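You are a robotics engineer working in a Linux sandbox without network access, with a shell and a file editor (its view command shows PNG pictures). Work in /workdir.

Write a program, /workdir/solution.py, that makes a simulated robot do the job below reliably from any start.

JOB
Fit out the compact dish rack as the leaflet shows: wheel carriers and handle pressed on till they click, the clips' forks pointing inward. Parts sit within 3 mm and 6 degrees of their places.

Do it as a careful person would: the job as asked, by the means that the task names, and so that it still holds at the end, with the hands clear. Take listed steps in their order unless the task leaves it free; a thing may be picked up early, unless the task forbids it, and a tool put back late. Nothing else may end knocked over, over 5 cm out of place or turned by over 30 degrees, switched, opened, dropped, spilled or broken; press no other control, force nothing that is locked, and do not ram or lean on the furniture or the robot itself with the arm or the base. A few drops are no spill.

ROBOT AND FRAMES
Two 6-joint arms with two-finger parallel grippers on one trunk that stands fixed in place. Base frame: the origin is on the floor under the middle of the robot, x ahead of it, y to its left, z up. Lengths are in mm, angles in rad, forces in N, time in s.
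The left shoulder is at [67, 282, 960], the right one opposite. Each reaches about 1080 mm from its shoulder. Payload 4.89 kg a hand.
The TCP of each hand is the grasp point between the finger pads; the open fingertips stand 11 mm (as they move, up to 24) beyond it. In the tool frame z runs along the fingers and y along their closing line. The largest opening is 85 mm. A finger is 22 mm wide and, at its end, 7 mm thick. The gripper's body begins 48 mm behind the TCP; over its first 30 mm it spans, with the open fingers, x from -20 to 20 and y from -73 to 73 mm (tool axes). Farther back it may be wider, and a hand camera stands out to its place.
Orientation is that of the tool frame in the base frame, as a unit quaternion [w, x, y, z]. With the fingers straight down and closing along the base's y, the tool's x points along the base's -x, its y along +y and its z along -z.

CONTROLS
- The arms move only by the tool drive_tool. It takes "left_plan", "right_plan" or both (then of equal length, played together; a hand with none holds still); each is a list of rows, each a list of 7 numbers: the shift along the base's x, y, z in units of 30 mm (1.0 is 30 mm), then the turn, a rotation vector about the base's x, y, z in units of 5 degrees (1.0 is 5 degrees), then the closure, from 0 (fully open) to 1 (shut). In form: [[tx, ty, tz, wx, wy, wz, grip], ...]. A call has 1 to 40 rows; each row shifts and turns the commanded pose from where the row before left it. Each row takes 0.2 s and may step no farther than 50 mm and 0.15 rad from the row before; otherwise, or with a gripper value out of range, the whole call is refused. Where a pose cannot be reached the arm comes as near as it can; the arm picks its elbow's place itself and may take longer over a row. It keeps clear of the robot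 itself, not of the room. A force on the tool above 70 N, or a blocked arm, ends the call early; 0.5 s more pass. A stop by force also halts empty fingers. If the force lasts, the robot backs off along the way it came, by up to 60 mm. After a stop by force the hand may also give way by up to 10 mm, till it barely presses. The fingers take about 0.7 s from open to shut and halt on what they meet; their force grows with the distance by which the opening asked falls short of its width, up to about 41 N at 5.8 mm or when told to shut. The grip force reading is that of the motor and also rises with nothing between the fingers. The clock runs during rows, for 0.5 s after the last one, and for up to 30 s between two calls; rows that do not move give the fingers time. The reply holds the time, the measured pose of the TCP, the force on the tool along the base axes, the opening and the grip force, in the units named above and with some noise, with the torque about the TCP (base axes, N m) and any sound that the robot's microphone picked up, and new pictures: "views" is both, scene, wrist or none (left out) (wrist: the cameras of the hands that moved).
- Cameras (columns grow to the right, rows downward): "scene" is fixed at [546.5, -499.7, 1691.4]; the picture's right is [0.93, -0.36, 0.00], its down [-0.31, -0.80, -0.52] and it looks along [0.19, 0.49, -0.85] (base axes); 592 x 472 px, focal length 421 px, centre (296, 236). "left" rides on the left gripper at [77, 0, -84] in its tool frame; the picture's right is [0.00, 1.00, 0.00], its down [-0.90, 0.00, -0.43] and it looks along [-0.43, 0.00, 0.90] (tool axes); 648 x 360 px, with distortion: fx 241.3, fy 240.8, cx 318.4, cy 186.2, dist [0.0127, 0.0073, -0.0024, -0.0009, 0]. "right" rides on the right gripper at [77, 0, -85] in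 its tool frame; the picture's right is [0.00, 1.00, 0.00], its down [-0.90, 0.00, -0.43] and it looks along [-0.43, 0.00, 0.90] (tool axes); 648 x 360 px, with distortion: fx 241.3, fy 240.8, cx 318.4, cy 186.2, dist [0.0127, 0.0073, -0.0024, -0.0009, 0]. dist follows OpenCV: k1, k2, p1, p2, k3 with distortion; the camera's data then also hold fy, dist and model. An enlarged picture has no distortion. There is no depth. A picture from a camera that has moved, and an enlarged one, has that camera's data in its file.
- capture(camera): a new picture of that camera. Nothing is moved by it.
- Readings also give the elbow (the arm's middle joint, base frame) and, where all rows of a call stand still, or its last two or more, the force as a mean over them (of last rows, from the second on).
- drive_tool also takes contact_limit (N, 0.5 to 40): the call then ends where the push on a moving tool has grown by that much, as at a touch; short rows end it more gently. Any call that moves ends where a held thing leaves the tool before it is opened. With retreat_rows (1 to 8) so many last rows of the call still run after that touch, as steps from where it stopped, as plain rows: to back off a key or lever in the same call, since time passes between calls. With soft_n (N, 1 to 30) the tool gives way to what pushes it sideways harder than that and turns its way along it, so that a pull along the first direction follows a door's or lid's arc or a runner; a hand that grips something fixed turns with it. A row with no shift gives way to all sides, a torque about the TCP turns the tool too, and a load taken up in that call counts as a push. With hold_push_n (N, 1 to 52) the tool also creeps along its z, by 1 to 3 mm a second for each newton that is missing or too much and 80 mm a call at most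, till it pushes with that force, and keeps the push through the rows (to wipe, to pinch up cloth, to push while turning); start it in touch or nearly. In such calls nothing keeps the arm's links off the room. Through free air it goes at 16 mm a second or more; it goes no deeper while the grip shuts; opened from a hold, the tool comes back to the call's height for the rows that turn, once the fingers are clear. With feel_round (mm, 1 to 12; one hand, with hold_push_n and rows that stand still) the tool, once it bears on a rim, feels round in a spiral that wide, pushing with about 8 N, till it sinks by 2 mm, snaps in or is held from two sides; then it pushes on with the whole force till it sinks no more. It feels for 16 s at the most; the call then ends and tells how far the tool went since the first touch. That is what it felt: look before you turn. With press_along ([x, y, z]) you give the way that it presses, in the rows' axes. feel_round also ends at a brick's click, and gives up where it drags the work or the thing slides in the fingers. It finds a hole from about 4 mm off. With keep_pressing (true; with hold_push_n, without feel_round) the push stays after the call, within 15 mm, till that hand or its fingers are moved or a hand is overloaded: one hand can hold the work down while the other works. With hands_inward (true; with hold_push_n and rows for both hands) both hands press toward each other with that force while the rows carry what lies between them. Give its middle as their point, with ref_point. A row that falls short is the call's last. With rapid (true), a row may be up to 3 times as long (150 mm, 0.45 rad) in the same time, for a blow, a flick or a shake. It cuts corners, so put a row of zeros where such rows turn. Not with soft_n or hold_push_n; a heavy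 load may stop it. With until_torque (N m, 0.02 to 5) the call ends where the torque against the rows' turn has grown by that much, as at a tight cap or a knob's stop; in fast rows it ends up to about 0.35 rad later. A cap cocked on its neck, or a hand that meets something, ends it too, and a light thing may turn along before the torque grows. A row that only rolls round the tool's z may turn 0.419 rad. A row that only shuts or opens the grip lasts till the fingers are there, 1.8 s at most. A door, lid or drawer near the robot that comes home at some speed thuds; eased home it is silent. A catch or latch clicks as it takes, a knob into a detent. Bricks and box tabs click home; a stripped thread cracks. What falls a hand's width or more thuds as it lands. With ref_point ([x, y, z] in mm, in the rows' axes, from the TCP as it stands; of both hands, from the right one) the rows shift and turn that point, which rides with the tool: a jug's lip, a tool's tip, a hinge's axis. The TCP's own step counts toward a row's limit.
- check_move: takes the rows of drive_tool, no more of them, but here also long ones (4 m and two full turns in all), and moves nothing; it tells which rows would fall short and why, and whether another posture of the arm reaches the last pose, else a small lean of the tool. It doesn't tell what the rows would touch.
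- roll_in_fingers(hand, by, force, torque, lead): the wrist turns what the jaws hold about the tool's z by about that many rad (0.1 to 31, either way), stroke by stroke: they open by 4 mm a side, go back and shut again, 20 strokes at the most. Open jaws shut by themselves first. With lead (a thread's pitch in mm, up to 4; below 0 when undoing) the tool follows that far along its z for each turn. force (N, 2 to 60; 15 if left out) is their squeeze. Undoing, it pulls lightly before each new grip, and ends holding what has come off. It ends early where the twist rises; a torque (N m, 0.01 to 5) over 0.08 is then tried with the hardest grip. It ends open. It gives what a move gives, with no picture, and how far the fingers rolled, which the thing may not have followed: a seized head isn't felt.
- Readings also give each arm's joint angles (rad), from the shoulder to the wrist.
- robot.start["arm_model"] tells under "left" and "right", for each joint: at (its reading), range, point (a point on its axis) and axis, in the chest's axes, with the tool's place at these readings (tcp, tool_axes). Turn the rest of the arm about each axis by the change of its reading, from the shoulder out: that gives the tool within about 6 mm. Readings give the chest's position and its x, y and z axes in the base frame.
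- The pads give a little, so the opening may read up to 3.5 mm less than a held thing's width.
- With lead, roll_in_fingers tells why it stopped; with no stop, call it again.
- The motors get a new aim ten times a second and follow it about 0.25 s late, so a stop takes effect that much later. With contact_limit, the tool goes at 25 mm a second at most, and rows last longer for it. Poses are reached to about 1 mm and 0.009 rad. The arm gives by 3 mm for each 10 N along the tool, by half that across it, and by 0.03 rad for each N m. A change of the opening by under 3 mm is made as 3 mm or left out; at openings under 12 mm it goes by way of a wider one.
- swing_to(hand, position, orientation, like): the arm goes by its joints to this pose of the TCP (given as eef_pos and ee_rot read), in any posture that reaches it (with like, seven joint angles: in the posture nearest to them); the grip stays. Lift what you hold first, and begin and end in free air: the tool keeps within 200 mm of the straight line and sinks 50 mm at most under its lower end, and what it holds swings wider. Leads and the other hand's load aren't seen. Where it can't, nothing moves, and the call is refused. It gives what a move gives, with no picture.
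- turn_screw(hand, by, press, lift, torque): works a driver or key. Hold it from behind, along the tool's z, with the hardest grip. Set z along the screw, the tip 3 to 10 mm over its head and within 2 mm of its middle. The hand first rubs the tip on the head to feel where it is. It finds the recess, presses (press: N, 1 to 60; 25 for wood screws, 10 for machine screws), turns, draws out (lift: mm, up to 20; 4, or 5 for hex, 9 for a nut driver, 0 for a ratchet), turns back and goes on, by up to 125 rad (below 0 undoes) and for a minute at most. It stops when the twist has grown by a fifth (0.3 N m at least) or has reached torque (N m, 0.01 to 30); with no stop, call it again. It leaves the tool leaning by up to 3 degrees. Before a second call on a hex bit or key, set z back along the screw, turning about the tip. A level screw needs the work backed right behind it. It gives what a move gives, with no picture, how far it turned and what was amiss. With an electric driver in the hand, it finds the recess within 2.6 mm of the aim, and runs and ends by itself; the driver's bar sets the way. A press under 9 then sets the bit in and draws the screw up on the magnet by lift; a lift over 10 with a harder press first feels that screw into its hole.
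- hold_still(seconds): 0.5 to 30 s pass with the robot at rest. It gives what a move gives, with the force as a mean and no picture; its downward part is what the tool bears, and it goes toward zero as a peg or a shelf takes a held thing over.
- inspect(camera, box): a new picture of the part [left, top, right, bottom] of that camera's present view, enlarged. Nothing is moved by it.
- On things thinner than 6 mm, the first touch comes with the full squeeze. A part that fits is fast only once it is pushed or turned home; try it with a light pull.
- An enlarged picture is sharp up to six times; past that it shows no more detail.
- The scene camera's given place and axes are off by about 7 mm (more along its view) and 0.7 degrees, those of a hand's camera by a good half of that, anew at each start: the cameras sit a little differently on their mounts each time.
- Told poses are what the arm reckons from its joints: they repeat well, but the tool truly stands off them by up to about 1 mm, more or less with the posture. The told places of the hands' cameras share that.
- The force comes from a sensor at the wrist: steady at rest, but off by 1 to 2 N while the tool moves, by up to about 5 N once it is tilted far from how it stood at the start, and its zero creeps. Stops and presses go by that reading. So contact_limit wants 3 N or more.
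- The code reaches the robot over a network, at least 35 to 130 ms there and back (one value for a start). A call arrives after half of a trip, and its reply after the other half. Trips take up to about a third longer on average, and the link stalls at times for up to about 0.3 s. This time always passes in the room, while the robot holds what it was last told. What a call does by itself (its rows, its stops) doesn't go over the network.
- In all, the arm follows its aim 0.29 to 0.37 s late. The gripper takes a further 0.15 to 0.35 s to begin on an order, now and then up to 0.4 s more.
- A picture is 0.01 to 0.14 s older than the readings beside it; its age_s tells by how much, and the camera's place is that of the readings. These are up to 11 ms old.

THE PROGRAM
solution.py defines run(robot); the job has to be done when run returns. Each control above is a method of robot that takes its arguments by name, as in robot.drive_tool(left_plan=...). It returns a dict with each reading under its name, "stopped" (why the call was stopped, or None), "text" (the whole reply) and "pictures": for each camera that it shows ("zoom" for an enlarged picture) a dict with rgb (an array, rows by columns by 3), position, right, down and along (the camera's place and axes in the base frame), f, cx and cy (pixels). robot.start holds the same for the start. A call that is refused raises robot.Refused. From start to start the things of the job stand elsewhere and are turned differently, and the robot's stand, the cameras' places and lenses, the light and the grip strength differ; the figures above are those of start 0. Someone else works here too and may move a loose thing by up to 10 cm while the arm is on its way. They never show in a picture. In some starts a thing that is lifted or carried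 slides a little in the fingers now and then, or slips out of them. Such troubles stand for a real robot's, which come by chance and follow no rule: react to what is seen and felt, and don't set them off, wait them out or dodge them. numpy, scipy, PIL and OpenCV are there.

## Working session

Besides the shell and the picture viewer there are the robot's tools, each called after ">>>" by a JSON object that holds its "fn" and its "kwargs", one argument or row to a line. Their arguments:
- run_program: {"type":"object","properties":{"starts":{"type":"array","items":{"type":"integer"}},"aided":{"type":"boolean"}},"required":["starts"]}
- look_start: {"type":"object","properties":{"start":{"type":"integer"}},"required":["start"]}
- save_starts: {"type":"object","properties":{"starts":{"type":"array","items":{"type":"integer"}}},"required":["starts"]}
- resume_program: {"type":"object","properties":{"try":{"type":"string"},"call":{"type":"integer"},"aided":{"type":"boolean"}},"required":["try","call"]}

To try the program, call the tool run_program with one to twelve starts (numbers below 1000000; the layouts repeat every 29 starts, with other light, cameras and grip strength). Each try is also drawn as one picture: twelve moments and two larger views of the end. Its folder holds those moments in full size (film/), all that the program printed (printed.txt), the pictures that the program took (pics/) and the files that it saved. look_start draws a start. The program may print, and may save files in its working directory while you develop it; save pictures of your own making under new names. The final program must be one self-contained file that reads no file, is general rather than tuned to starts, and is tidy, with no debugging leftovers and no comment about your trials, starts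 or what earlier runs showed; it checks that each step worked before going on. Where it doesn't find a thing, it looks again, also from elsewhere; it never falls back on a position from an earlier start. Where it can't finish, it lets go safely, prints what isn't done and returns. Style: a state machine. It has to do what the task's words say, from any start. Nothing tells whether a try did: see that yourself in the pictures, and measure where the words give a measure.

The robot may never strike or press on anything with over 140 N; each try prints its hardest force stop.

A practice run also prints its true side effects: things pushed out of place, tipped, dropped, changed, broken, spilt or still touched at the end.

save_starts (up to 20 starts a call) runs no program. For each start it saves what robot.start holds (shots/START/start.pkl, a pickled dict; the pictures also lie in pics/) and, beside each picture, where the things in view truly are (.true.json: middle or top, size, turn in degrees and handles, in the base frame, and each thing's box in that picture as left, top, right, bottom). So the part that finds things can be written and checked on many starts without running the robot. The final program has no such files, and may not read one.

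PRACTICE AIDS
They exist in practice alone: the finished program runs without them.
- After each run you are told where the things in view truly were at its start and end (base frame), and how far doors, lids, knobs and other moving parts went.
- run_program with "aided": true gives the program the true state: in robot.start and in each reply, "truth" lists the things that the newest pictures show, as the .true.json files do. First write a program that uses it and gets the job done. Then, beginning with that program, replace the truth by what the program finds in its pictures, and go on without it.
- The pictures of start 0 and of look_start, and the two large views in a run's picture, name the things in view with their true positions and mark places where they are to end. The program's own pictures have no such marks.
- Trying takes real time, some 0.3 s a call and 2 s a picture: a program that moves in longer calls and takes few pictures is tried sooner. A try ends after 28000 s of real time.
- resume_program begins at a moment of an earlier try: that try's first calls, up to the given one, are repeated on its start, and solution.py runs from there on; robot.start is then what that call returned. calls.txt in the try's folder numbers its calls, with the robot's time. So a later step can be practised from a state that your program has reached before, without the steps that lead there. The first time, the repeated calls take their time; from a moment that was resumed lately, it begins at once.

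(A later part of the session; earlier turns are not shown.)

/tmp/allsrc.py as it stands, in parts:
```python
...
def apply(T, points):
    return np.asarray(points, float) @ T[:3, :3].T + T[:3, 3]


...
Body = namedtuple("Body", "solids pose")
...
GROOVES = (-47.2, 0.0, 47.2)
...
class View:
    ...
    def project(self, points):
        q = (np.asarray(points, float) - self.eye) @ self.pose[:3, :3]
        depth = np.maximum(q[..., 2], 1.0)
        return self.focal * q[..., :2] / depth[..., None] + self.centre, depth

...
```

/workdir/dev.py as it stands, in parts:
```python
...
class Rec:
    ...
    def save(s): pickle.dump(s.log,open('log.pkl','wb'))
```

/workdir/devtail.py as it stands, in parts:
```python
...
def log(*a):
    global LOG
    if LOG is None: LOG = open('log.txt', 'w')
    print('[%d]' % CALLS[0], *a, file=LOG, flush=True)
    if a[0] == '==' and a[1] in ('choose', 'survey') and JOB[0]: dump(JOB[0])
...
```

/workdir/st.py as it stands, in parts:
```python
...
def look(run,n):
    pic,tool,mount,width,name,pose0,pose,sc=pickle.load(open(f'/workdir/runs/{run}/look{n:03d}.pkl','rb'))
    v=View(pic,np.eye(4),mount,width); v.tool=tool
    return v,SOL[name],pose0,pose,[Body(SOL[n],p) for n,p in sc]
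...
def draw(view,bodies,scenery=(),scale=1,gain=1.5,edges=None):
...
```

```bash
cd /workdir && grep -n "MOVE divider" runs/020_start47/log.txt; awk '/MOVE divider/{c++} c>=1' runs/020_start47/log.txt | cut -c1-200 | head -150
```

```text
301:[412] MOVE divider right r0(903,-288) > S0 w6 tilt 2/0 cost 0.4
316:[432] MOVE divider right r0(885,-365) > S1 w6 tilt 2/0 cost 1.0
331:[449] MOVE divider right r0(894,-327) > S2 w6 tilt 2/0 cost 0.4
[412] MOVE divider right r0(903,-288) > S0 w6 tilt 2/0 cost 0.4
[412] == approach
[414]     look#57 divider shift [-0.1  -0.51 -0.03] rot [ 0.61 -0.2  -0.01] support 0.98 n 47
[414] == grasp
[419]     down off [-0.36 -0.79 -0.3 ] 0.5deg F [ 0.2 -0.1  0.5] M [0.04 0.03 0.01] w 17.9  
[420]     shut off [-0.26 -0.69 -0.2 ] 0.5deg F [0.2 0.6 0.6] M [0.05 0.   0.02] w 6.0  
[421] == carry
[423]     look#58 divider shift [ 0.02  0.52 -0.81] rot [-0.17 -0.2  -0.12] support 0.98 n 44
[423] == insert
[424]     look#59 basket shift [ 1.12 -0.5  -0.64] rot [-0.09 -0.03 -0.05] support 0.68 n 488
[428]     in off [ 0.57  0.09 -1.2 ] 0.3deg F [0.3 0.1 2.7] M [0.05 0.09 0.02] w 6.0  
[428] == release
[430] == verify
[432]     look#60 divider shift [0.36 0.3  0.05] rot [-0.06  0.14  0.02] support 1.00 n 48
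[432] == choose
[432] MOVE divider right r0(885,-365) > S1 w6 tilt 2/0 cost 1.0
[432] == approach
[434]     look#61 divider shift [-0.47 -1.    0.01] rot [ 0.18 -0.11 -0.18] support 0.98 n 60
[434] == grasp
[437]     down off [ 0.01  0.37 -0.35] 0.1deg F [-0.1 -0.3  0.1] M [ 0.06 -0.02 -0.01] w 17.7  
[438]     shut off [ 0.01  0.07 -0.35] 0.1deg F [-0.2 -0.5  0.1] M [ 0.   -0.01 -0.02] w 6.0  
[439] == carry
[441]     look#62 divider shift [ 0.16  0.45 -0.77] rot [-0.19  0.2  -0.24] support 1.00 n 46
[441] == insert
[442]     look#63 basket shift [ 1.16 -0.49 -0.89] rot [-0.19 -0.02 -0.07] support 0.75 n 604
[445]     in off [ 0.08 -0.14 -1.17] 0.1deg F [ 0.6 -0.2  1.1] M [0.06 0.09 0.01] w 6.0  
[445] == release
[447] == verify
[449]     look#64 divider shift [ 0.59  0.36 -0.  ] rot [-0.08 -0.03 -0.03] support 0.98 n 50
[449] == choose
[449] MOVE divider right r0(894,-327) > S2 w6 tilt 2/0 cost 0.4
[449] == approach
[451]     look#65 divider shift [-0.35 -0.65 -0.07] rot [ 0.54 -0.22 -0.14] support 0.98 n 47
[451] == grasp
[456]     down off [ 0.39 -0.21 -0.36] 0.4deg F [-0.1  0.2  0.3] M [ 0.01 -0.03  0.  ] w 17.9  
[457]     shut off [ 0.39 -0.21 -0.46] 0.4deg F [-0.1  0.   0.4] M [ 0.04 -0.03  0.01] w 6.0  
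[458] == carry
[460]     look#66 divider shift [ 1.01 -0.18 -0.  ] rot [-0.15 -0.12 -0.4 ] support 1.00 n 42
[460] == insert
[461]     look#67 basket shift [-0.95 -0.79 -0.48] rot [-0.02 -0.01 -0.01] support 0.80 n 428
[465]     in off [ 0.18  0.68 70.6 ] 0.3deg F [ 0.4 -0.5  1.3] M [0.09 0.05 0.02] w 6.0 contact 
[470]     probe off [-0.32 -2.02 70.5 ] 0.3deg F [-0.4  0.3  0.8] M [-0.01 -0.07  0.02] w 6.0 contact 
[473]     probe off [ 0.08  2.18 70.4 ] 0.3deg F [-0.3  0.2  0.8] M [ 0.01 -0.04  0.01] w 6.0 contact 
[476]     probe off [-2.32 -0.62 14.3 ] 0.4deg F [-0.4 -0.4  0.1] M [ 0.11  0.1  -0.04] w 6.0 contact 
[477]     pressed off [-2.52 -0.02 12.7 ] 0.5deg F [-3.1 -0.3  1. ] M [ 0.1   0.12 -0.06] w 6.0  
[478]     pressed off [-2.52 -0.02 10.1 ] 0.7deg F [-3.5  0.   1.2] M [ 0.02  0.16 -0.08] w 6.0  
[479]     pressed off [-2.22 -0.02  7.6 ] 0.6deg F [-3.6  0.   0.9] M [ 0.02  0.16 -0.09] w 6.0  
[480]     pressed off [-2.52  0.08  5.3 ] 0.6deg F [-3.8 -0.7  1.3] M [ 0.11  0.11 -0.08] w 6.0  
[481]     pressed off [-2.42 -0.02  3.1 ] 0.6deg F [-3.8 -0.2  1.5] M [ 0.07  0.1  -0.09] w 6.0  
[482]     pressed off [-2.62 -0.32  0.8 ] 0.5deg F [-4.6  0.2  1.8] M [ 0.11  0.11 -0.03] w 6.0  
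[483]     pressed off [-2.72 -0.12 -0.3 ] 0.5deg F [-4.7 -0.3  4.3] M [ 0.03  0.13 -0.08] w 6.0  
[484]     eased off [-2.52  0.08  0.1 ] 0.5deg F [-3.4 -0.4  1. ] M [ 0.06  0.08 -0.08] w 6.0  
[484] == release
[486] == verify
[488]     look#68 divider shift [-0.85 -0.12 -0.07] rot [ 0.03 -0.15 -0.21] support 0.48 n 49
[488] TROUBLE the divider doesn't seem to sit right
[489] == recover
[489] == survey
[511]   aligned [-0.05 -0.08  0.91] 0.75
[511]   aligned [ 1.99  0.07 -0.32] 0.81
[511]   fitted wheel carrier 0 1.8 0.85 283
[511]   fitted wheel carrier 3 0.9 0.8 459
[511]   fitted wheel carrier 2 1.3 0.79 273
[511]   fitted divider 1 1.9 0.95 84
[511]   fitted divider 2 4.6 0.79 115
[511]   fitted divider 0 1.0 0.95 112
[511]   fitted tine row 2 1.4 0.77 911
[511]   fitted tine row 3 1.4 0.76 937
[511]   fitted tine row 0 1.2 0.78 764
[511]   fitted tine row 4 1.2 0.81 914
[511]   fitted tine row 1 1.1 0.77 914
[511]   fitted basket 0 1.3 0.71 1433
[511]   fitted wheel carrier 1 1.2 0.84 282
[511] stock {} clip.r0(668,-466)0.55 clip.r0(963,-210)0.51 hand.r0(633,285)0.46
[511] == choose
[511] MOVE clip right r0(668,-466) > S0 w20 tilt 15/15 cost 3.6
[511] == approach
[513]     look#69 clip shift [ 1.   -0.51 -0.17] rot [-0.   -0.02 -0.57] support 0.99 n 136
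[513] == grasp
[517]     down off [ 0.15 -0.26 -0.38] 0.2deg F [-0.1 -0.1  0.1] M [0.03 0.   0.  ] w 30.4  
[518]     shut off [ 0.05 -0.26 -0.48] 0.4deg F [0.3 0.1 0. ] M [0.02 0.05 0.01] w 20.0  
[519] == carry
[521]     look#70 clip shift [ 0.86  0.38 -1.27] rot [ 1.07 -0.11 -0.73] support 0.82 n 90
[521] == insert
[522]     look#71 rack shift [ 1.48  0.52 -0.93] rot [0.04 0.09 0.02] support 0.66 n 592
[525]     in off [-0.02  0.13  0.01] 0.3deg F [-1.7  2.3  3.3] M [0.26 0.06 0.04] w 20.0  
[525] == release
[527] == verify
[528]     look#72 clip shift [ 0.52 -0.38 -0.25] rot [ 0.59 -1.15  0.69] support 0.99 n 114
[528] == choose
[528] MOVE clip right r0(963,-210) > r0(688,230) w20 tilt 10/10 cost 7.4
[528] == approach
[531]     look#73 clip shift [ 0.96 -0.63 -0.16] rot [ 0.   -0.    0.33] support 0.97 n 87
[531] == grasp
[534]     down off [-0.49  0.51 -0.19] 0.1deg F [0.1 0.  0.4] M [0.04 0.05 0.  ] w 30.4  
[535]     table off [-0.39  0.41 -2.49] 0.1deg F [ 0.3 -0.1  0.8] M [0.05 0.06 0.03] w 30.4 contact 
[537]     shut off [-0.29  0.51 -1.69] 0.1deg F [0.6 0.2 0.2] M [0.01 0.09 0.01] w 20.0  
[538] == carry
[540]     look#74 clip shift [ 0.33 -0.34 -1.45] rot [ 0.27 -0.06 -0.27] support 0.89 n 65
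[540] == set_down
[544]     set off [-0.31 -0.08 -0.73] 0.2deg F [ 1.3 -0.1  1.1] M [0.06 0.16 0.03] w 20.0 contact 
[544] == release
[546] == choose
[546] MOVE clip left r0(687,230) > S1 w20 tilt 15/15 cost 3.4
[546] == approach
[549]     look#75 clip shift [-1.15  0.67 -0.09] rot [-0.   -0.02  0.15] support 1.00 n 144
[549] == grasp
[554]     down off [ 0.38 -0.25  0.19] 0.5deg F [ 0.4 -0.2  0.7] M [ 0.04  0.04 -0.03] w 29.9  
[555]     shut off [ 0.38 -0.25  0.29] 0.5deg F [0.2 0.  0.7] M [ 0.03  0.02 -0.02] w 20.0  
[556] == carry
[558]     look#76 clip shift [-0.2   0.6   0.04] rot [ 0.68  0.03 -0.23] support 0.92 n 80
[558] == insert
[559]     look#77 rack shift [ 0.44  0.92 -0.6 ] rot [-0.02 -0.08  0.06] support 0.71 n 585
[561]     in off [-0.2  -0.09  0.87] 0.3deg F [-0.8  0.1  6. ] M [0.05 0.11 0.02] w 20.0  
[562]     pressed off [-0.2  -0.09  0.87] 0.3deg F [-0.7  0.1  9.3] M [0.06 0.14 0.02] w 20.0  
[563]     eased off [-0.1  -0.09  0.87] 0.3deg F [0.4 0.2 0.6] M [-0.03  0.04  0.02] w 20.0  
[563] == release
[565] == verify
[567]     look#78 clip shift [ 0.21  0.42 -0.24] rot [ 0.18 -0.93  0.2 ] support 0.98 n 117
[567] == choose
[567] MOVE handle left r0(633,285) > S0 w18 tilt 0/0 cost 1.8
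[567] == approach
[569]     look#79 handle shift [-1.76 -6.78 -0.14] rot [-0.01  0.   -0.04] support 0.85 n 109
[569] == choose
[569] MOVE handle left r0(632,278) > S0 w18 tilt 0/0 cost 1.8
[569] == approach
[571]     look#80 handle shift [-0.4  -4.55 -0.22] rot [-0.   -0.    0.17] support 0.93 n 108
[571] == choose
[571] MOVE handle left r0(631,274) > S0 w18 tilt 0/0 cost 1.8
[571] == approach
[573]     look#81 handle shift [-0.31 -0.31 -0.2 ] rot [-0.01 -0.   -0.05] support 0.93 n 108
[573] == grasp
[576]     down off [0.05 0.03 0.33] 0.2deg F [0.4 0.2 0. ] M [-0.02  0.07  0.01] w 28.1  
[577]     shut off [-0.05  0.13  0.33] 0.2deg F [-0.3 -0.2  0.8] M [-0.03  0.04 -0.01] w 17.9  
[578] == carry
[580]     look#82 handle shift [-0.71  0.63  0.32] rot [ 1.08  0.18 -0.24] support 0.91 n 66
[580] == insert
[581]     look#83 rack shift [-1.03 -0.77 -0.55] rot [-0.1   0.11 -0.09] support 0.71 n 897
[584]     in off [ 0.54 -0.22  1.46] 0.2deg F [-1.4  0.9  7.6] M [0.21 0.1  0.05] w 17.9  
[585]     pressed off [ 0.54 -0.22  1.26] 0.1deg F [-2.4  1.4 11.8] M [ 0.23  0.11 -0.06] w 17.9  
[586]     pressed off [ 0.54 -0.32  1.16] 0.1deg F [-3.2  2.1 16.2] M [ 0.25  0.18 -0.01] w 17.9  
[587]     HEARD snap None
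[587]     pressed off [ 0.34 -0.12  0.36] 0.4deg F [-4.3  2.9 20.7] M [0.35 0.19 0.  ] w 17.9  snap
[588]     eased off [ 0.34 -0.02  0.36] 0.4deg F [ 0.4 -0.1  0.3] M [0.05 0.04 0.  ] w 17.9  
[588] == release
[590] == verify
[592]     look#84 handle shift [ 0.01 -0.55 -1.28] rot [ 0.21 -0.15  0.03] support 0.99 n 108
[592] == choose
[592] == survey
[614]   aligned [-0.24 -0.39  1.35] 0.75
```

```bash
cd /workdir && python3 -c "
from PIL import Image
ims=[Image.open('runs/020_start47/look%03d.jpg'%i) for i in (62,66,67,68)]
w,h=ims[0].size
print(w,h)
s=Image.new('RGB',(2*w,2*h))
for k,im in enumerate(ims): s.paste(im,((k%2)*w,(k//2)*h))
s.save('/tmp/s.png')"; cat src/c_shapes.py; cat st.py
```

```text
648 359


# ---------------------------------------------------------------- shapes
# Every shape stands on its origin with z up, as it does in the finished rack.

BOTH = (-1, 1)
PEG_ROWS = (-38.8, 1.2, 41.2, 81.2, 121.2)
POSTS = (21.1, 101.1)
GROOVES = (-47.2, 0.0, 47.2)


def rack_shape():
    solids = [box(about(130.5), about(163.8), (0, 19.7), "wood")]
    for s in BOTH:
        for z in (22, 64.9, 97.7):
            solids += [rod((118 * s, -141, z), (118 * s, 141, z), 2, "wire"),
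                       rod((-105, 154.2 * s, z), (105, 154.2 * s, z), 2, "wire")]
        solids += [rod((118 * s, y, 32), (118 * s, y, 97), 2, "wire") for y in range(-140, 141, 40)]
        solids += [rod((x, 154.2 * s, 32), (x, 154.2 * s, 97), 2, "wire") for x in (-85, -30, 30, 85)]
        solids += [rod((30 * s, -144, 22), (30 * s, 144, 22), 2, "wire"),
                   box((76.4 * s, 102.5 * s), (-145, 139), (24, 27.8), "dark"),
                   box((96 * s, 101 * s), (-139, -80), (27.8, 40), "dark", traced=False),
                   box((76.4 * s, 96 * s), (-144.3, -139.3), (27.8, 40), "dark", traced=False),
                   box((76.4 * s, 96 * s), (-79.5, -74.5), (27.8, 40), "dark", traced=False),
                   box((120.5 * s, 130.5 * s), about(105), (19.7, 26), "wood", traced=False),
                   box(about(12), (156.5 * s, 163.8 * s), (19.7, 26), "wood", traced=False)]
        for t in BOTH:
            solids += [box(about(12, 64 * s), (152.4 * t, 188 * t), (31.6, 31.7), "steel"),
                       box(about(11.2, 64 * s), (153 * t, 187.2 * t), (22, 31), "table", traced=False),
                       box(about(7, 64 * s), about(2, 180 * t), (31.7, 47.7), "steel", traced=False)]
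    solids += [rod((-108, y, 22.5), (108, y, 22.5), 2, "wire") for y in range(-140, 141, 40)]
    for y in POSTS:
        solids += [box(about(9.8, 118), about(9.8, y), (93.7, 103.7), "dark", 0.8),
                   box(about(3.5, 118), about(3.5, y), (103.7, 119.7), "dark", 0.8)]
    return solids + [box(about(6.7, -118), about(44), (101.6, 101.7), "steel"),
                     box(about(6.2, -118), about(43.5), (94, 101), "table", traced=False),
                     box(about(2, -118), about(24.7), (101.7, 117.7), "steel", traced=False)]


def carrier_shape():
    solids = [box(about(9.8), about(18), (16, 34.5), "grey"), box(about(9.9), about(18), (34, 46), "grey", 1.5)]
    angles = np.radians(np.arange(0, 360, 15))
    for s in BOTH:
        solids.append(Solid([(x, 34.7 * s + 16 * np.cos(a), 16 + 16 * np.sin(a))
                             for x in about(6.5) for a in angles], "white"))
        solids += [box((7.3 * t, 9.8 * t), (17.5 * s, 39.6 * s), (13.2, 23.8), "grey") for t in BOTH]
    return solids


def tine_shape():
    solids = [box(about(6), about(16), (4, 64), "blue", 1.5), rod((0, -77, 8.2), (0, 77, 8.2), 2.5, "wire")]
    for s in BOTH:
        solids.append(box(about(12), about(8, 85 * s), (0, 14), "blue", 0.5))
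        solids += [rod((0, y * s, 10), (0, y * s, 60.5), 1.8, "wire") for y in (34.4, 51.6, 68.8)]
    return solids


def basket_shape():
    solids = [box(about(28), about(94), (0, 3), "dark", traced=False)]
    for s in BOTH:
        solids += [box((26 * s, 29 * s), about(95), (74.9, 75), "grey"),
                   box(about(29), (92 * s, 95 * s), (74.9, 75), "grey"),
                   box((26 * s, 29 * s), about(95), (0, 74.9), "dark"),
                   box(about(29), (92 * s, 95 * s), (0, 74.9), "dark")]
        solids += [box((22 * s, 26 * s), about(5, y), (3, 73), "dark", traced=False) for y in GROOVES]
    return solids


def divider_shape():
    return [box(about(1.5), about(25.5), (0, 72), "pale"), box(about(3), about(16), (72, 92), "white", 1)]


def clip_shape():
    prong = ((4.2, 26), (9.9, 26), (3.4, 42), (9.9, 46), (7.7, 49.7), (8.3, 49.7))
    return ([box(about(10), about(10), (0, 18), "white", 0.5), box(about(10), (10, 26), (0, 5), "white", 0.5),
             box(about(3.8), about(3.8), (18, 18.05), "hole"), box(about(4.3), about(4.3), (-0.05, 0), "hole")]
            + [Solid([(x * s, y, z) for x, y in prong for z in (0, 5)], "white") for s in BOTH])


def handle_shape():
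    return ([box(about(9), about(55), (0, 28), "blue", 0.5), box(about(2.5), about(25), (-0.05, 0), "slot", traced=False)]
            + [box((9 * s, 9.2 * s), about(46.3), (6, 21.1), "steel") for s in BOTH])


def holder_shape():
    return [box(about(60), about(34), (0, 26), "wood")]


def fingertip(width):
    """How far the fingertips stand beyond the TCP at this opening."""
    return np.sqrt(57.15 ** 2 - (width / 2 - 5) ** 2) - 32.3


def finger_shape(width):
    """Both fingers in the tool frame. Each pad has a light strip on the side that faces the camera."""
    tip, solids = fingertip(width), []
    profile = [(s * x, tip - z) for s in BOTH for x, z in ((11, 37), (11, 3.5), (10, 1), (7.5, 0))]
    for s in BOTH:
        def across(near, far):
            return s * (width / 2 - 0.4 + near), s * (width / 2 - 0.4 + far)

        solids += [Solid([(x, y, z) for x, z in profile for y in across(0, 7)], "black"),
                   box((11, 11.05), across(0, 7), (tip - 37, tip - 2.5), "grey"),
                   box(about(8), across(6, 14), (tip - 40, tip - 5), "black", traced=False),
                   box(about(8), across(-1.5, 18), (tip - 60, tip - 38), "black", traced=False),
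                   box(about(15), across(3, 38), (-70, tip - 43), "black", traced=False)]
    return solids


RACK, HOLDER = rack_shape(), holder_shape()

# Only its slot and a seam tell the handle from one that is turned over. Each: middle, half length, half width.
HANDLE_MARKS = ([((0, 0, 0), 20 * Y, 7 * X)] + [((0, 55 * t, 18), 6 * X, 4.5 * Z) for t in BOTH]
                + [((9 * s, 51 * t, 18), 2 * Y, 4.5 * Z) for s in BOTH for t in BOTH])
TURNED_OVER = frame(turn(Y, 180), (0, 0, 28))
HOLDER_SLOTS = [frame(None, (x, 0, 5)) for x in (-40, 0, 40)]


def skin(front, back, pitch):
    """Points on the faces of a piece that tapers between two rectangles, each (x span, y span, z)."""
    (front_low, front_high), (back_low, back_high) = [np.array([x, y, (z, z)], float).T for x, y, z in (front, back)]
    sizes = np.maximum(np.abs(front_high - front_low), np.abs(back_high - back_low)) + abs(back[2] - front[2]) * Z
    shares = np.stack(np.meshgrid(*[np.linspace(0, 1, int(np.ceil(n / pitch)) + 1) for n in sizes]), axis=-1).reshape(-1, 3)
    shares = shares[(shares[:, :2] % 1 == 0).any(axis=1) | (shares[:, 2] == 0)]
    depth = shares[:, 2:]
    return (front_low + shares * (front_high - front_low)) * (1 - depth) + (back_low + shares * (back_high - back_low)) * depth


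@functools.lru_cache(maxsize=None)
def hand_points(width, opening):
    """Points on the hand, in the tool frame, that cover its fingers from this opening down to this width."""
    tip, inner, outer = fingertip(width), width / 2 + 0.8, opening / 2
    pad, backing = (inner, outer + 7), (outer + 7, outer + 13.5)
    finger = np.concatenate([
        skin((about(8), pad, tip), (about(11), pad, tip - 3.2), 4),
        skin((about(11), pad, tip - 7), (about(11), pad, tip - 38), 6),
        skin((about(7.5), backing, tip - 6), (about(8), backing, tip - 38), 8),
        skin((about(15), (inner, outer + 20), tip - 39), (about(16), (inner, outer + 36), tip - 47), 8),
        skin((about(16), (inner, outer + 37), tip - 54), (about(22), (0, 79), -62), 12)])
    return np.concatenate([
        finger, finger * (1, -1, 1),
        skin((about(22), about(79), -70), (about(24), about(79), -100), 15),
        skin((about(38), about(40), -85), (about(42), about(42), -230), 22),
        skin(((-60, -35), about(30), -84), ((-60, -35), about(30), -128), 15),
        skin(((62, 97), about(18), -83), ((40, 106), about(18), -124), 15)])
"""load dev states"""
import gzip,pickle,sys,time,glob,numpy as np
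src=''.join(open(f).read() for f in sorted(glob.glob('/workdir/src/*.py')))
open('/tmp/allsrc.py','w').write(src)
log=show=log_move=log_arm=log_stock=lambda *a:None
exec(compile(src,'/tmp/allsrc.py','exec'))
from PIL import Image
np.set_printoptions(precision=2,suppress=True,linewidth=200,legacy='1.25')
class FakeRobot:
    def __init__(s,n): s.start=pickle.load(open(f'/workdir/shots/{n}/start.pkl','rb'))
def state(run,call):
    n=int(run.split('start')[1]); d=pickle.load(gzip.open(f'/workdir/runs/{run}/state{call:03d}.gz'))
    j=Job(FakeRobot(n%29 if n>19 else n)); sc=j.scene
    sc.rack,sc.table,sc.holder,sc.top,sc.strangers=d['rack'],d['table'],d['holder'],d['top'],d['strangers'].astype(np.float32)
    for k,p,pr,seat in d['parts']:
        sc.parts.append(Part(LEAFLET_ORDER[k],p,pr)); sc.parts[-1].seat=seat
    for a,m in zip(j.arms,d['mounts']): a.mount=m
    return j
def setpose(a,T):
    q=Rotation.from_matrix(T[:3,:3]).as_quat(); a.reply={**a.reply,a.side+'_ee_rot':np.roll(q,1),a.side+'_eef_pos':T[:3,3]}; a.aim=T
SOL={k.name:k.solids for k in LEAFLET_ORDER}; SOL['rack']=RACK; SOL['holder']=HOLDER
def look(run,n):
    pic,tool,mount,width,name,pose0,pose,sc=pickle.load(open(f'/workdir/runs/{run}/look{n:03d}.pkl','rb'))
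    v=View(pic,np.eye(4),mount,width); v.tool=tool
    return v,SOL[name],pose0,pose,[Body(SOL[n],p) for n,p in sc]
def survey(run,call):
    V=[]
    for pic,tool,mount,width in pickle.load(open(f'/workdir/runs/{run}/survey{call:03d}.pkl','rb')):
        v=View(pic,np.eye(4),mount,width); v.tool=tool; V.append(v)
    return V
def draw(view,bodies,scenery=(),scale=1,gain=1.5,edges=None):
    im=(255*(np.clip(view.rgb-5,0,255)/255)**(1/gain)).astype(np.uint8)
    im=cv2.resize(im,None,fx=scale,fy=scale,interpolation=cv2.INTER_CUBIC)
    for b in bodies:
        p,n,c=outline(view,b,[view.fingers]+[s for s in scenery if s is not b])
        if not len(p): continue
        px=view.project(p)[0]
        col=np.tile((255,0,0),(len(p),1))
        if edges:
            _,pl,st=edge_strengths(view,p,n,c,8); sc=view.focal/view.project(p)[1]
            ok=((np.abs(pl)<1.3*(.7+.25*sc)[:,None])&(st>.15)).any(1); col[ok]=(0,255,0)
        for q,k in zip((px+.5)*scale-.5,col): cv2.circle(im,tuple(np.round(q).astype(int)),0 if scale<2 else 1,tuple(int(v) for v in k),-1)
    return im
def tile(ims,cols,out='/tmp/s.png'):
    h=max(i.shape[0] for i in ims); w=max(i.shape[1] for i in ims)
    W=np.zeros((h*((len(ims)+cols-1)//cols),w*cols,3),np.uint8)
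    for j,i in enumerate(ims):
        if i.ndim==2: i=np.dstack([i]*3)
        W[h*(j//cols):h*(j//cols)+i.shape[0],w*(j%cols):w*(j%cols)+i.shape[1]]=i
    Image.fromarray(W).save(out)
```

View /tmp/s.png

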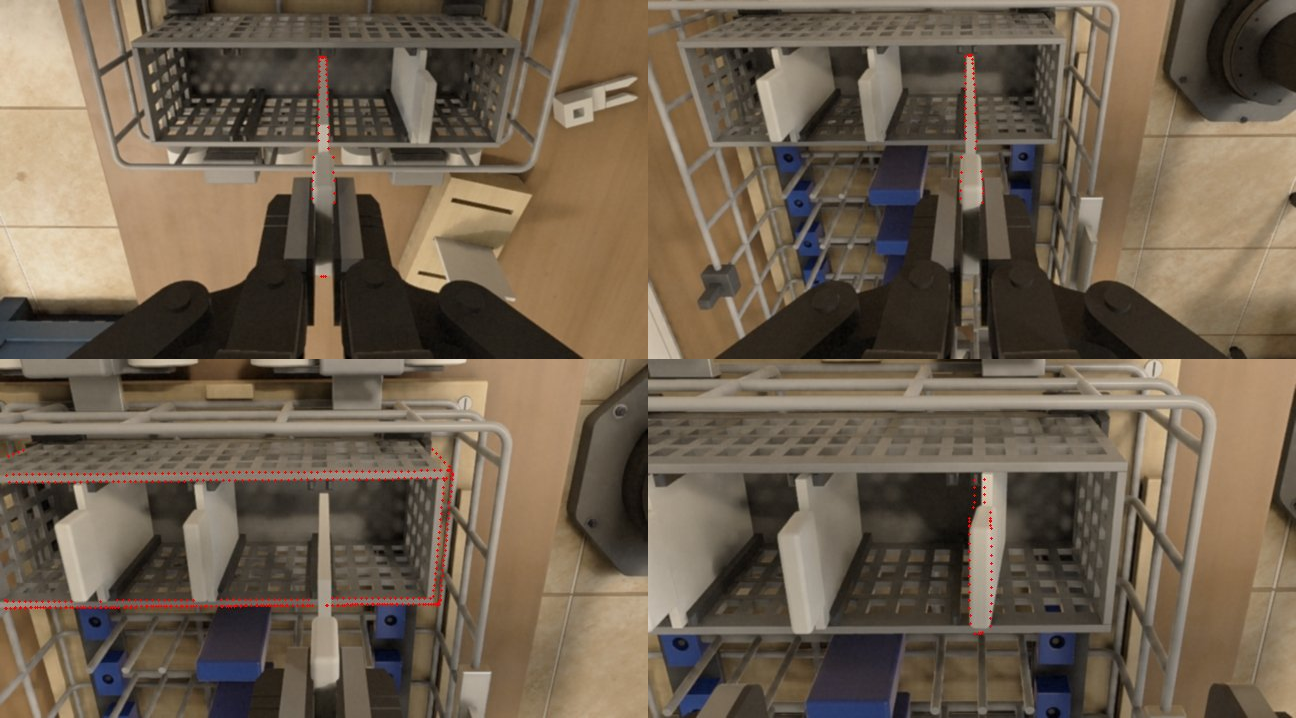

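```bash
cd /workdir && cat src/d_view.py
```

```text
# ---------------------------------------------------------------- fitting outlines to pictures

# Rough warmth and lightness of each surface: they tell which way an edge runs.
TINTS = {"table": (0.65, 0.0), "wood": (0.42, 0.7), "white": (0.08, 1.05), "wire": (0.02, 0.55),
         "steel": (0.05, 0.4), "grey": (0.0, 0.25), "dark": (0.0, -0.55), "black": (0.05, -1.6),
         "blue": (-1.2, -0.4), "pale": (0.1, 0.85), "hole": (0.2, 0.0), "slot": (-1.2, -1.6)}


def warmth_of(rgb):
    return (rgb[..., 0] - rgb[..., 2]) / rgb.mean(axis=-1)


def light_of(rgb):
    return np.log(rgb.mean(axis=-1))


class View:
    """A picture without distortion, and the pose of the camera that took it."""

    def __init__(self, picture, told_mount, mount, width):
        axes = np.array([picture["right"], picture["down"], picture["along"]], float).T
        self.tool = frame(Rotation.from_matrix(axes).as_matrix(), picture["position"]) @ inverse(told_mount)
        self.mount, self.finger_solids = mount, finger_shape(width)
        self.focal = float(picture["f"])
        self.centre = np.array([picture["cx"], picture["cy"]], float) - 0.5
        self.rgb = cv2.GaussianBlur(np.array(picture["rgb"][..., :3], np.float32), (0, 0), 0.7) + 5.0
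        self.size = np.array(self.rgb.shape[1::-1])

    @property
    def pose(self):
        return self.tool @ self.mount

    @property
    def fingers(self):
        return Body(self.finger_solids, self.tool)

    @property
    def eye(self):
        return self.pose[:3, 3]

    def masks(self):
        """How much each pixel looks like each kind of surface, from 0 to 255, judged against the table's colour."""
        red, green, blue = np.moveaxis(np.log(self.rgb), -1, 0)
        warm, leafy, light = red - blue, green - (red + blue) / 2, (red + green + blue) / 3
        brown = warm > max(0.5, np.quantile(warm, 0.97) - 0.22)
        warm = warm - (np.median(warm[brown]) if brown.mean() > 0.02 else 0.75)
        light = light - np.median(light[brown] if brown.mean() > 0.02 else light)
        plain = ramp(warm, -0.3, -0.45) * ramp(warm, -1.15, -0.95)
        bluish = ramp(warm, -0.9, -1.15) * ramp(leafy, 0.15, 0.05)
        table = ramp(warm - 0.3 * np.maximum(light - 0.3, 0), -0.36, -0.22)
        masks = {"table": table, "timber": ramp(warm, -0.5, -0.38), "blue": bluish, "steel": 1 - bluish, "wire": plain,
                 "wood": ramp(warm, -0.52, -0.42) * ramp(warm, -0.08, -0.18) * ramp(light, 0.0, 0.3),
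                 "white": plain * ramp(light, 0.35, 0.7), "grey": plain * ramp(light, 1.05, 0.75),
                 "dark": plain * ramp(light, 0.7, 0.3), "pale": ramp(warm, -0.2, -0.35) * ramp(light, -0.2, 0.1), "hole": ramp(light, 1.0, 0.5), "slot": ramp(light, -0.6, -1.1),
                 "seen": np.ones_like(table)}
        clear = ~self.silhouette([self.fingers], 4.0)
        return {name: (255 * mask * clear).astype(np.uint8) for name, mask in masks.items()}

    def project(self, points):
        q = (np.asarray(points, float) - self.eye) @ self.pose[:3, :3]
        depth = np.maximum(q[..., 2], 1.0)
        return self.focal * q[..., :2] / depth[..., None] + self.centre, depth

    def rays(self, pixels):
        return unit(np.column_stack([(pixels - self.centre) / self.focal, np.ones(len(pixels))]) @ self.pose[:3, :3].T)

    def holds(self, pixels, border=0):
        return np.all((pixels >= border) & (pixels <= self.size - 1 - border), axis=-1)

    def colours(self, pixels):
        return cv2.remap(self.rgb, pixels.astype(np.float32), None, cv2.INTER_LINEAR, borderMode=cv2.BORDER_REPLICATE)

    def silhouette(self, bodies, grow=0.0):
        """Mask of the pixels that the bodies, grown by so many mm, cover."""
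        mask = np.zeros(self.size[::-1], np.uint8)
        for body in bodies:
            for solid in body.solids:
                pixels, depth = self.project(apply(body.pose, solid.corners))
                if depth.min() > 5:
                    hull = cv2.convexHull(np.clip(pixels, -9000, 9000).round().astype(np.int32))
                    cv2.fillConvexPoly(mask, hull, 1)
                    width = int(2 * (solid.radius + grow) * self.focal / depth.mean())
                    cv2.polylines(mask, [hull], True, 1, min(max(width, 1), 200))
        return mask > 0


def outline(view, body, scenery):
    """Visible points on the outlines of a body's solids: place, outward normal, expected contrast."""
    found = [np.zeros((0, 7))]
    for index, solid in enumerate(body.solids):
        corners = apply(body.pose, solid.corners)
        pixels, depth = view.project(corners)
        if not solid.traced or depth.min() < 15:
            continue
        hull = cv2.convexHull(pixels.astype(np.float32), returnPoints=False).ravel()
        ends = np.roll(hull, -1)
        spacing = np.clip(2.5 * view.focal / depth.mean(), 4.0, 8.0)
        marks = np.r_[0, np.cumsum(np.linalg.norm(pixels[ends] - pixels[hull], axis=1))]
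        stations = np.arange(spacing / 2, marks[-1], max(spacing, marks[-1] / 600))
        if len(corners) == 8:
            short = (np.diff(marks) > 3) & (np.diff(marks) < 3 * spacing)
            stations = np.r_[stations, (marks[:-1] + np.outer((0.35, 0.5, 0.65), np.diff(marks)))[:, short].ravel()]
        edge = np.searchsorted(marks, stations) - 1
        along = corners[ends[edge]] - corners[hull[edge]]
        points = corners[hull[edge]] + along * ((stations - marks[edge]) / np.diff(marks)[edge])[:, None]
        normals = unit(np.cross(along, points - view.eye))
        found.append(np.column_stack([points + solid.radius * normals, normals, np.full(len(edge), index)]))
    found = np.concatenate(found)
    found = found[view.holds(view.project(found[:, :3])[0], 4)]
    points, normals, owner = found[:, :3], found[:, 3:6], found[:, 6].astype(int)
    distance = np.linalg.norm(points - view.eye, axis=1)
    step = np.maximum(0.7, 1.2 * distance / view.focal)[:, None]
    inner, inner_owner = first_hit(body, view.eye, unit(points - 0.3 * normals - view.eye))
    seen = (inner_owner == owner) | (inner > distance - 0.5)
    behind, backdrop = np.full(len(points), np.inf), np.tile(TINTS["table"], (len(points), 1))
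    outer_rays = unit(points + step * normals - view.eye)
    for other in [body, *scenery]:
        hit, which = first_hit(other, view.eye, outer_rays)
        nearer = hit < behind
        behind[nearer] = hit[nearer]
        backdrop[nearer] = np.array([TINTS[s.tint] for s in other.solids])[which[nearer]]
    contrast = backdrop - np.array([TINTS[s.tint] for s in body.solids])[owner]
    contrast *= np.abs(contrast) > (0.2, 0.6)
    seen &= contrast.any(axis=1) & (behind > distance - 2.5)
    return points[seen], normals[seen], contrast[seen]


def edge_strengths(view, points, normals, contrast, span):
    """Edges of the expected sense across each outline point, pixel by pixel up to span either way."""
    pixels = view.project(points)[0]
    across = unit(view.project(points + 0.1 * normals)[0] - pixels)
    line = pixels[:, None] + np.arange(-span - 2, span + 3)[:, None] * across[:, None]
    sideways = (across[:, ::-1] * (1, -1))[:, None]
    rgb = np.mean([view.colours(line + offset * sideways) for offset in (-1.5, 0, 1.5)], axis=0)
    warmth, light = warmth_of(rgb), light_of(rgb)
    warmer = (warmth[:, 4:] - warmth[:, :-4]) * np.sign(contrast[:, :1]) / np.sqrt(np.abs(contrast[:, :1]) + 1e-6)
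    lighter = (light[:, 4:] - light[:, :-4]) * np.sign(contrast[:, 1:])
    agrees = np.maximum(ramp(warmer, 0.02, 0.2), ramp(lighter, 0.05, 0.45))
    slope = np.linalg.norm(rgb[:, 3:-1] - rgb[:, 1:-3], axis=2)
    peak = np.zeros(slope.shape, bool)
    peak[:, 1:-1] = (slope[:, 1:-1] >= slope[:, 2:]) & (slope[:, 1:-1] > slope[:, :-2])
    before, after = np.roll(slope, 1, axis=1), np.roll(slope, -1, axis=1)
    places = np.arange(-span, span + 1) + np.clip((before - after) / np.minimum(2 * (before - 2 * slope + after), -1e-6), -0.5, 0.5)
    sharpness = slope / rgb[:, 2:-2].mean(axis=2)
    return across, places, peak * agrees * ramp(sharpness, 0.03, 0.12) * (0.6 + 0.4 * slope / slope.max(axis=1, keepdims=True).clip(1e-6))


def best_guesses(strengths, slopes, count):
    """Searches widely for a few unlike sets of values whose shifts of the outline meet the most edges."""
    random = np.random.default_rng(0)
    sample = random.permutation(len(slopes))[:700]
    strengths, slopes = strengths[sample], slopes[sample]
    span, size = strengths.shape[1] // 2, slopes.shape[1]
    guesses = np.zeros((1, size))
    for scatter, kept in ((1.4, 30), (0.4, 30), (0.13, count)):
        blur = max(1.0, 0.22 * scatter * np.linalg.norm(slopes, axis=1).mean())
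        bell = np.exp(-0.5 * ((np.arange(2 * span + 1)[:, None] - np.arange(2 * span + 1)) / blur) ** 2)
        near = np.minimum(strengths @ bell, 1.0)
        guesses = np.concatenate([guesses, guesses[np.arange(1500) % len(guesses)] + scatter * random.normal(size=(1500, size))])
        shifts = guesses @ slopes.T
        at = np.clip(np.rint(shifts).astype(int) + span, 0, 2 * span)
        merit = near[np.arange(len(slopes)), at].mean(axis=1) - 0.003 * (guesses ** 2).sum(axis=1)
        left, best = np.argsort(-merit)[:300], []
        while len(left) and len(best) < kept:
            best.append(left[0])
            left = left[np.abs(shifts[left] - shifts[left[0]]).max(axis=1) > 3.0 * (count > 1)]
        guesses = guesses[best]
    return guesses


Term = namedtuple("Term", "view solids pose_of scenery")
Edges = namedtuple("Edges", "places strengths slopes noise")


class Fit(namedtuple("Fit", "values support count")):
    """Support is the share of the count of outline points that have an edge on them."""

    def lead_over(self, other):
        """By how much more outline is borne out than in the other fit, as a share."""
        return ((self.support - 0.5) * self.count - (other.support - 0.5) * other.count) / max(other.count, 1)


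def edges_near(terms, values, spread, reach):
    """The edges within so many mm of the outline points, and how those points move with the values."""
    traces = []
    for view, solids, pose_of, scenery in terms:
        points, normals, contrast = outline(view, Body(solids, pose_of(values)), scenery)
        if len(points):
            traces.append((view, pose_of, points, normals, contrast, view.focal / view.project(points)[1]))
    if not traces:
        return None
    scale = np.concatenate([trace[-1] for trace in traces])
    span = int(np.clip(reach * np.quantile(scale, 0.8) + 3, 4, 110))
    rows = []
    for view, pose_of, points, normals, contrast, _ in traces:
        across, places, strengths = edge_strengths(view, points, normals, contrast, span)
        local = apply(inverse(pose_of(values)), points)
        moved = np.array([view.project(apply(pose_of(values + nudge), local))[0] for nudge in [0, *np.diag(1e-3 * spread)]])
        rows.append((places, strengths, 1e3 * ((moved[1:] - moved[0]) * across).sum(axis=2).T))
    return Edges(*map(np.concatenate, zip(*rows)), 0.7 + 0.25 * scale)


def pulled(edges, values, spread, step, slacks):
    """The fit after the outline has been drawn onto the nearest edges, beginning with this step."""
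    if edges is None:
        return Fit(values, 0.0, 0)
    places, strengths, slopes, noise = edges
    index = np.arange(len(noise))
    for slack in slacks:
        merit = strengths / (1 + ((places - (slopes @ step)[:, None]) / (slack * noise)[:, None]) ** 2) ** 2
        best = merit.argmax(axis=1)
        weight = merit[index, best] / noise ** 2 / 4
        normal = slopes.T @ (slopes * weight[:, None]) + np.eye(len(spread))
        step = np.linalg.solve(normal, slopes.T @ (weight * places[index, best]) - values / spread)
    on_edge = np.abs(places[index, best] - slopes @ step) < 1.3 * noise
    return Fit(values + step * spread, float(np.mean(on_edge * ramp(strengths[index, best], 0.05, 0.3))), len(noise))


def fit_outlines(terms, spread, search=0.0, rivals=1):
    """Finds the values that best lay each term's solids, at pose_of(values), on its picture's edges.

    The values are expected within spread of zero; the outline may start up to search mm off.
    So many rival guesses are followed up.
    """
    spread = np.asarray(spread, float)
    zero, loose, tight = 0 * spread, (2.5, 1.7, 1.2, 1.0), (1.2, 1.0, 1.0)
    edges = edges_near(terms, zero, spread, search) if search else None
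    fits = []
    for guess in [zero] if edges is None else best_guesses(edges.strengths, edges.slopes, rivals):
        fit = pulled(edges, zero, spread, guess, loose if rivals == 1 else tight)
        for reach, slacks in ((3.0, loose if rivals == 1 else tight), (1.5, tight)):
            fit = pulled(edges_near(terms, fit.values, spread, reach), fit.values, spread, zero, slacks)
        fits.append(fit)
    return max(fits, key=lambda fit: fit.lead_over(fits[0]) - 0.003 * np.sum((fit.values / spread) ** 2))


def fit_pose(views, body, scenery, spread, search=0.0, rivals=1, axes=np.eye(3), centre=None):
    """Refines a body's pose; spread holds its likely shifts and turns along the given axes."""
    centre = middle_of(body) if centre is None else centre
    views = [v for v in views if len(views) == 1 or v.holds(v.project(centre)[0], -v.size[1] / 2)]

    def pose_of(values):
        return twist(np.r_[axes @ values[:3], axes @ values[3:]], centre) @ body.pose

    fit = fit_outlines([Term(v, body.solids, pose_of, [v.fingers, *scenery]) for v in views], spread, search, rivals)
    return pose_of(fit.values), fit


def fit_far_off(views, body, scenery, spread, **options):
    """Like fit_pose, for a body that may be far from where it is thought to be."""
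    pose, _ = fit_pose(views, body, scenery, spread, 22, 5, **options)
    return fit_pose(views, Body(body.solids, pose), scenery, np.divide(spread, 3), 6, 3, **options)


def mark_evidence(views, body, marks, scenery):
    """How much the views speak for these dark lines on a body; negative where its surface is plain there."""
    evidence = 0.0
    for view, (middle, along, across) in itertools.product(views, marks):
        grid = apply(body.pose, middle + np.linspace(-1, 1, 5)[:, None, None] * along + np.linspace(-1, 1, 11)[:, None] * across)
        pixels, ways = view.project(grid)[0], (grid - view.eye).reshape(-1, 3)
        hits = np.min([first_hit(other, view.eye, unit(ways))[0] for other in (body, view.fingers, *scenery)], axis=0)
        area = cv2.contourArea(pixels[[0, 0, -1, -1], [0, -1, -1, 0]].astype(np.float32))
        width = area / max(np.linalg.norm(pixels[0, 5] - pixels[-1, 5]), 1.0)
        if view.holds(pixels).all() and width > 5 and np.all(hits > np.linalg.norm(ways, axis=1) - 1):
            light = light_of(view.colours(pixels)).mean(axis=0)
            evidence += np.clip(min(light[:3].max(), light[-3:].max()) - light[2:-2].min(), 0, 0.4) - 0.12
    return evidence


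def likeness(views, body, scenery):
    """The share of a body's visible pixels that have its tints."""
    hits = total = 0.0
    for view in views:
        rows, columns = np.nonzero(view.silhouette([body]) & (view.masks["seen"] > 0))
        stride = len(rows) // 400 + 1
        rows, columns = rows[::stride], columns[::stride]
        rays = view.rays(np.column_stack([columns, rows]))
        distance, which = first_hit(body, view.eye, rays)
        for other in scenery:
            which[first_hit(other, view.eye, rays)[0] < distance] = -1
        for index, solid in enumerate(body.solids):
            hits += view.masks[solid.tint][rows[which == index], columns[which == index]].sum() / 255
        total += (which >= 0).sum()
    return hits / max(total, 1)


def calibrate(views, finger_view, rack=None):
    """Corrects the camera's mount in views from one hand, by its fingers and by the rack; returns the rack's pose."""
    def rack_at(values):
        return twist(values[6:], rack[:3, 3]) @ rack

    def term(view, solids, pose_of, scenery):
        return Term(view, solids, lambda values: view.pose @ inverse(view.pose @ twist(values[:6])) @ pose_of(values), scenery)

    terms = [term(finger_view, finger_view.finger_solids, lambda values: finger_view.tool, [])]
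    if rack is None:
        fit = fit_outlines(terms, [4, 4, 8, 0.001, 0.001, 0.007], 18)
    else:
        fit = fit_outlines(3 * terms + [term(view, RACK, rack_at, [view.fingers]) for view in views],
                           [2, 2, 3, 0.008, 0.008, 0.006, 3, 3, 2, 0.002, 0.002, 0.01])
    for view in (finger_view, *views):
        view.mount = view.mount @ twist(fit.values[:6])
    return None if rack is None else rack_at(fit.values), fit
```

```bash
cd /workdir && cat > t40.py <<'E'
from st import *
v,sol,p0,p,sc=look('020_start47',67)
im=draw(v,[Body(sol,p)],sc,scale=3,edges=True)
for y in GROOVES:
  for dy in (-1.8,1.8):
    for s in (-1,1):
        q=v.project(apply(p,[(24*s,y+dy,73)]))[0][0]
        cv2.circle(im,tuple(np.round((q+.5)*3-.5).astype(int)),2,(0,255,255),-1)
Image.fromarray(im[250:800,450:1500]).save('/tmp/s.png')
E
OMP_NUM_THREADS=1 python3 t40.py
```

```text
(no output)
```

View /tmp/s.png

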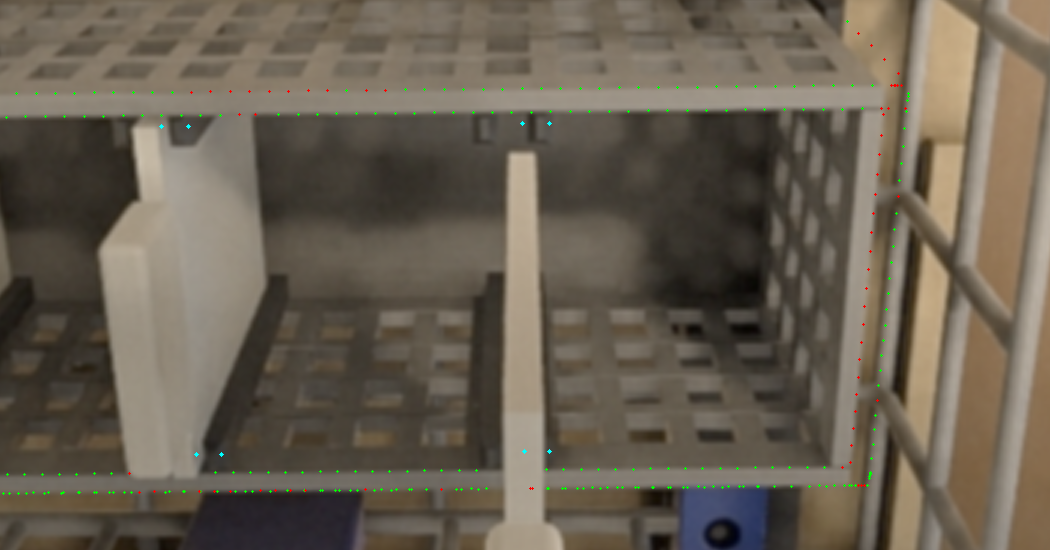

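```bash
cd /workdir && cat > t41.py <<'E'
import re,glob,collections,numpy as np
rows=collections.defaultdict(list)
for f in sorted(glob.glob('runs/01[79]_*/log.txt')+glob.glob('runs/02*/log.txt')):
    L=open(f).read().split('\n'); st=None
    for l in L:
        m=re.search(r'== (\w+)',l)
        if m: st=m.group(1)
        m=re.search(r'look#(\d+) (.*) shift \[(.*)\] rot \[(.*)\] support (\S+) n (\d+)',l)
        if m and st=='verify':
            rows[m.group(2)].append((float(m.group(5)),np.linalg.norm(np.array(m.group(3).split(),float)),np.linalg.norm(np.array(m.group(4).split(),float)),f.split('/')[1],int(m.group(1))))
for k,r in rows.items():
    a=np.array([x[:3] for x in r])
    print(k,len(r),'support q',np.quantile(a[:,0],[0,.05,.25,.5]).round(2),'shift q',np.quantile(a[:,1],[.5,.95,1]).round(2),'rot',np.quantile(a[:,2],[.5,.95,1]).round(2))
    print('   ',[(x[0],round(x[1],1),x[3],x[4]) for x in sorted(r)[:4]])
rows=collections.defaultdict(list)
for f in sorted(glob.glob('runs/01[79]_*/log.txt')+glob.glob('runs/02*/log.txt')):
    for l in open(f):
        m=re.search(r'fitted (.*) (\d) (\S+) (\S+) (\d+)',l)
        if m: rows[m.group(1)].append((float(m.group(3)),float(m.group(4)),f.split('/')[1]))
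for k,r in rows.items():
    a=np.array([x[:2] for x in r])
    print(k,len(r),'offset q',np.quantile(a[:,0],[.5,.9,.99,1]).round(2),'support',np.quantile(a[:,1],[0,.05,.5]).round(2),sorted(r)[-3:])
E
python3 t41.py; tail -25 runs/020_start47/log.txt | cut -c1-150
```

```text
wheel carrier 72 support q [0.8  0.85 0.89 0.9 ] shift q [0.98 1.37 1.49] rot [0.43 0.75 0.86]
    [(0.8, np.float64(1.0), '017_start17', 21), (0.84, np.float64(1.4), '017_start17', 7), (0.85, np.float64(0.4), '020_start39', 3), (0.85, np.float64(0.6), '020_start7', 7)]
tine row 89 support q [0.09 0.46 0.91 0.94] shift q [1.19 1.98 7.56] rot [0.23 0.57 0.97]
    [(0.09, np.float64(2.1), '017_start13', 39), (0.1, np.float64(3.5), '017_start19', 43), (0.12, np.float64(2.5), '017_start18', 54), (0.12, np.float64(3.7), '017_start13', 35)]
basket 14 support q [0.76 0.76 0.78 0.79] shift q [0.75 1.31 1.42] rot [0.29 0.7  0.84]
    [(0.76, np.float64(0.5), '019_start18', 61), (0.76, np.float64(1.0), '019_start19', 51), (0.76, np.float64(1.3), '019_start13', 43), (0.77, np.float64(0.8), '020_start7', 47)]
divider 42 support q [0.48 0.95 0.97 0.98] shift q [0.76 1.49 2.34] rot [0.3  0.61 0.73]
    [(0.48, np.float64(0.9), '020_start47', 68), (0.95, np.float64(0.5), '020_start34', 53), (0.95, np.float64(1.1), '017_start17', 57), (0.96, np.float64(0.6), '020_start35', 49)]
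clip 28 support q [0.82 0.85 0.96 0.98] shift q [0.61 0.84 0.91] rot [0.54 1.19 1.47]
    [(0.82, np.float64(0.8), '020_start7', 67), (0.83, np.float64(0.8), '019_start7', 67), (0.88, np.float64(0.7), '019_start13', 60), (0.91, np.float64(0.4), '019_start16', 69)]
handle 14 support q [0.43 0.76 0.96 0.98] shift q [1.4  1.93 2.14] rot [0.29 0.69 0.79]
    [(0.43, np.float64(1.1), '019_start7', 77), (0.94, np.float64(1.3), '019_start18', 87), (0.95, np.float64(1.0), '019_start13', 75), (0.95, np.float64(1.1), '019_start16', 81)]
tine row 194 offset q [ 1.2   1.9  27.72 37.7 ] support [0.13 0.62 0.8 ] [(27.7, 0.36, '017_start19'), (28.0, 0.34, '017_start18'), (37.7, 0.24, '017_start13')]
wheel carrier 247 offset q [1.   1.6  2.15 2.3 ] support [0.47 0.7  0.81] [(2.2, 0.66, '017_start19'), (2.2, 0.83, '017_start19'), (2.3, 0.5, '017_start19')]
divider 72 offset q [1.3  1.7  4.32 4.6 ] support [0.76 0.92 0.96] [(1.9, 0.95, '020_start47'), (4.2, 0.76, '020_start47'), (4.6, 0.79, '020_start47')]
basket 24 offset q [1.45 1.8  1.9  1.9 ] support [0.66 0.67 0.76] [(1.8, 0.77, '017_start2'), (1.9, 0.71, '019_start7'), (1.9, 0.82, '019_start3')]
clip 42 offset q [0.8  1.2  1.71 2.  ] support [0.78 0.8  0.92] [(1.3, 0.82, '020_start7'), (1.3, 0.89, '020_start47'), (2.0, 0.89, '019_start7')]
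handle 14 offset q [ 2.4   3.05 17.55 19.7 ] support [0.6  0.64 0.78] [(2.7, 0.82, '020_start34'), (3.2, 0.74, '019_start3'), (19.7, 0.6, '019_start7')]
[592]     look#84 handle shift [ 0.01 -0.55 -1.28] rot [ 0.21 -0.15  0.03] support 0.99 n 108
[592] == choose
[592] == survey
[614]   aligned [-0.24 -0.39  1.35] 0.75
[614]   aligned [ 1.67 -0.09  0.27] 0.8
[614]   fitted wheel carrier 0 1.2 0.84 281
[614]   fitted wheel carrier 3 0.8 0.81 449
[614]   fitted wheel carrier 2 1.2 0.78 271
[614]   fitted divider 1 1.8 0.95 83
[614]   fitted divider 2 4.2 0.76 118
[614]   fitted divider 0 1.3 0.96 117
[614]   fitted tine row 2 1.2 0.8 887
[614]   fitted tine row 3 1.2 0.78 916
[614]   fitted tine row 0 1.2 0.83 729
[614]   fitted tine row 4 1.2 0.79 891
[614]   fitted tine row 1 1.0 0.78 868
[614]   fitted basket 0 1.0 0.72 1416
[614]   fitted wheel carrier 1 0.8 0.82 266
[614]   fitted clip 0 1.3 0.89 430
[614]   fitted clip 1 1.1 0.91 451
[614]   fitted handle 0 2.7 0.67 344
[614] stock {} 
[614] == choose
[614] == finish
[616] real time 2262 cpu 161 robot time 1381.3 1387.9
```

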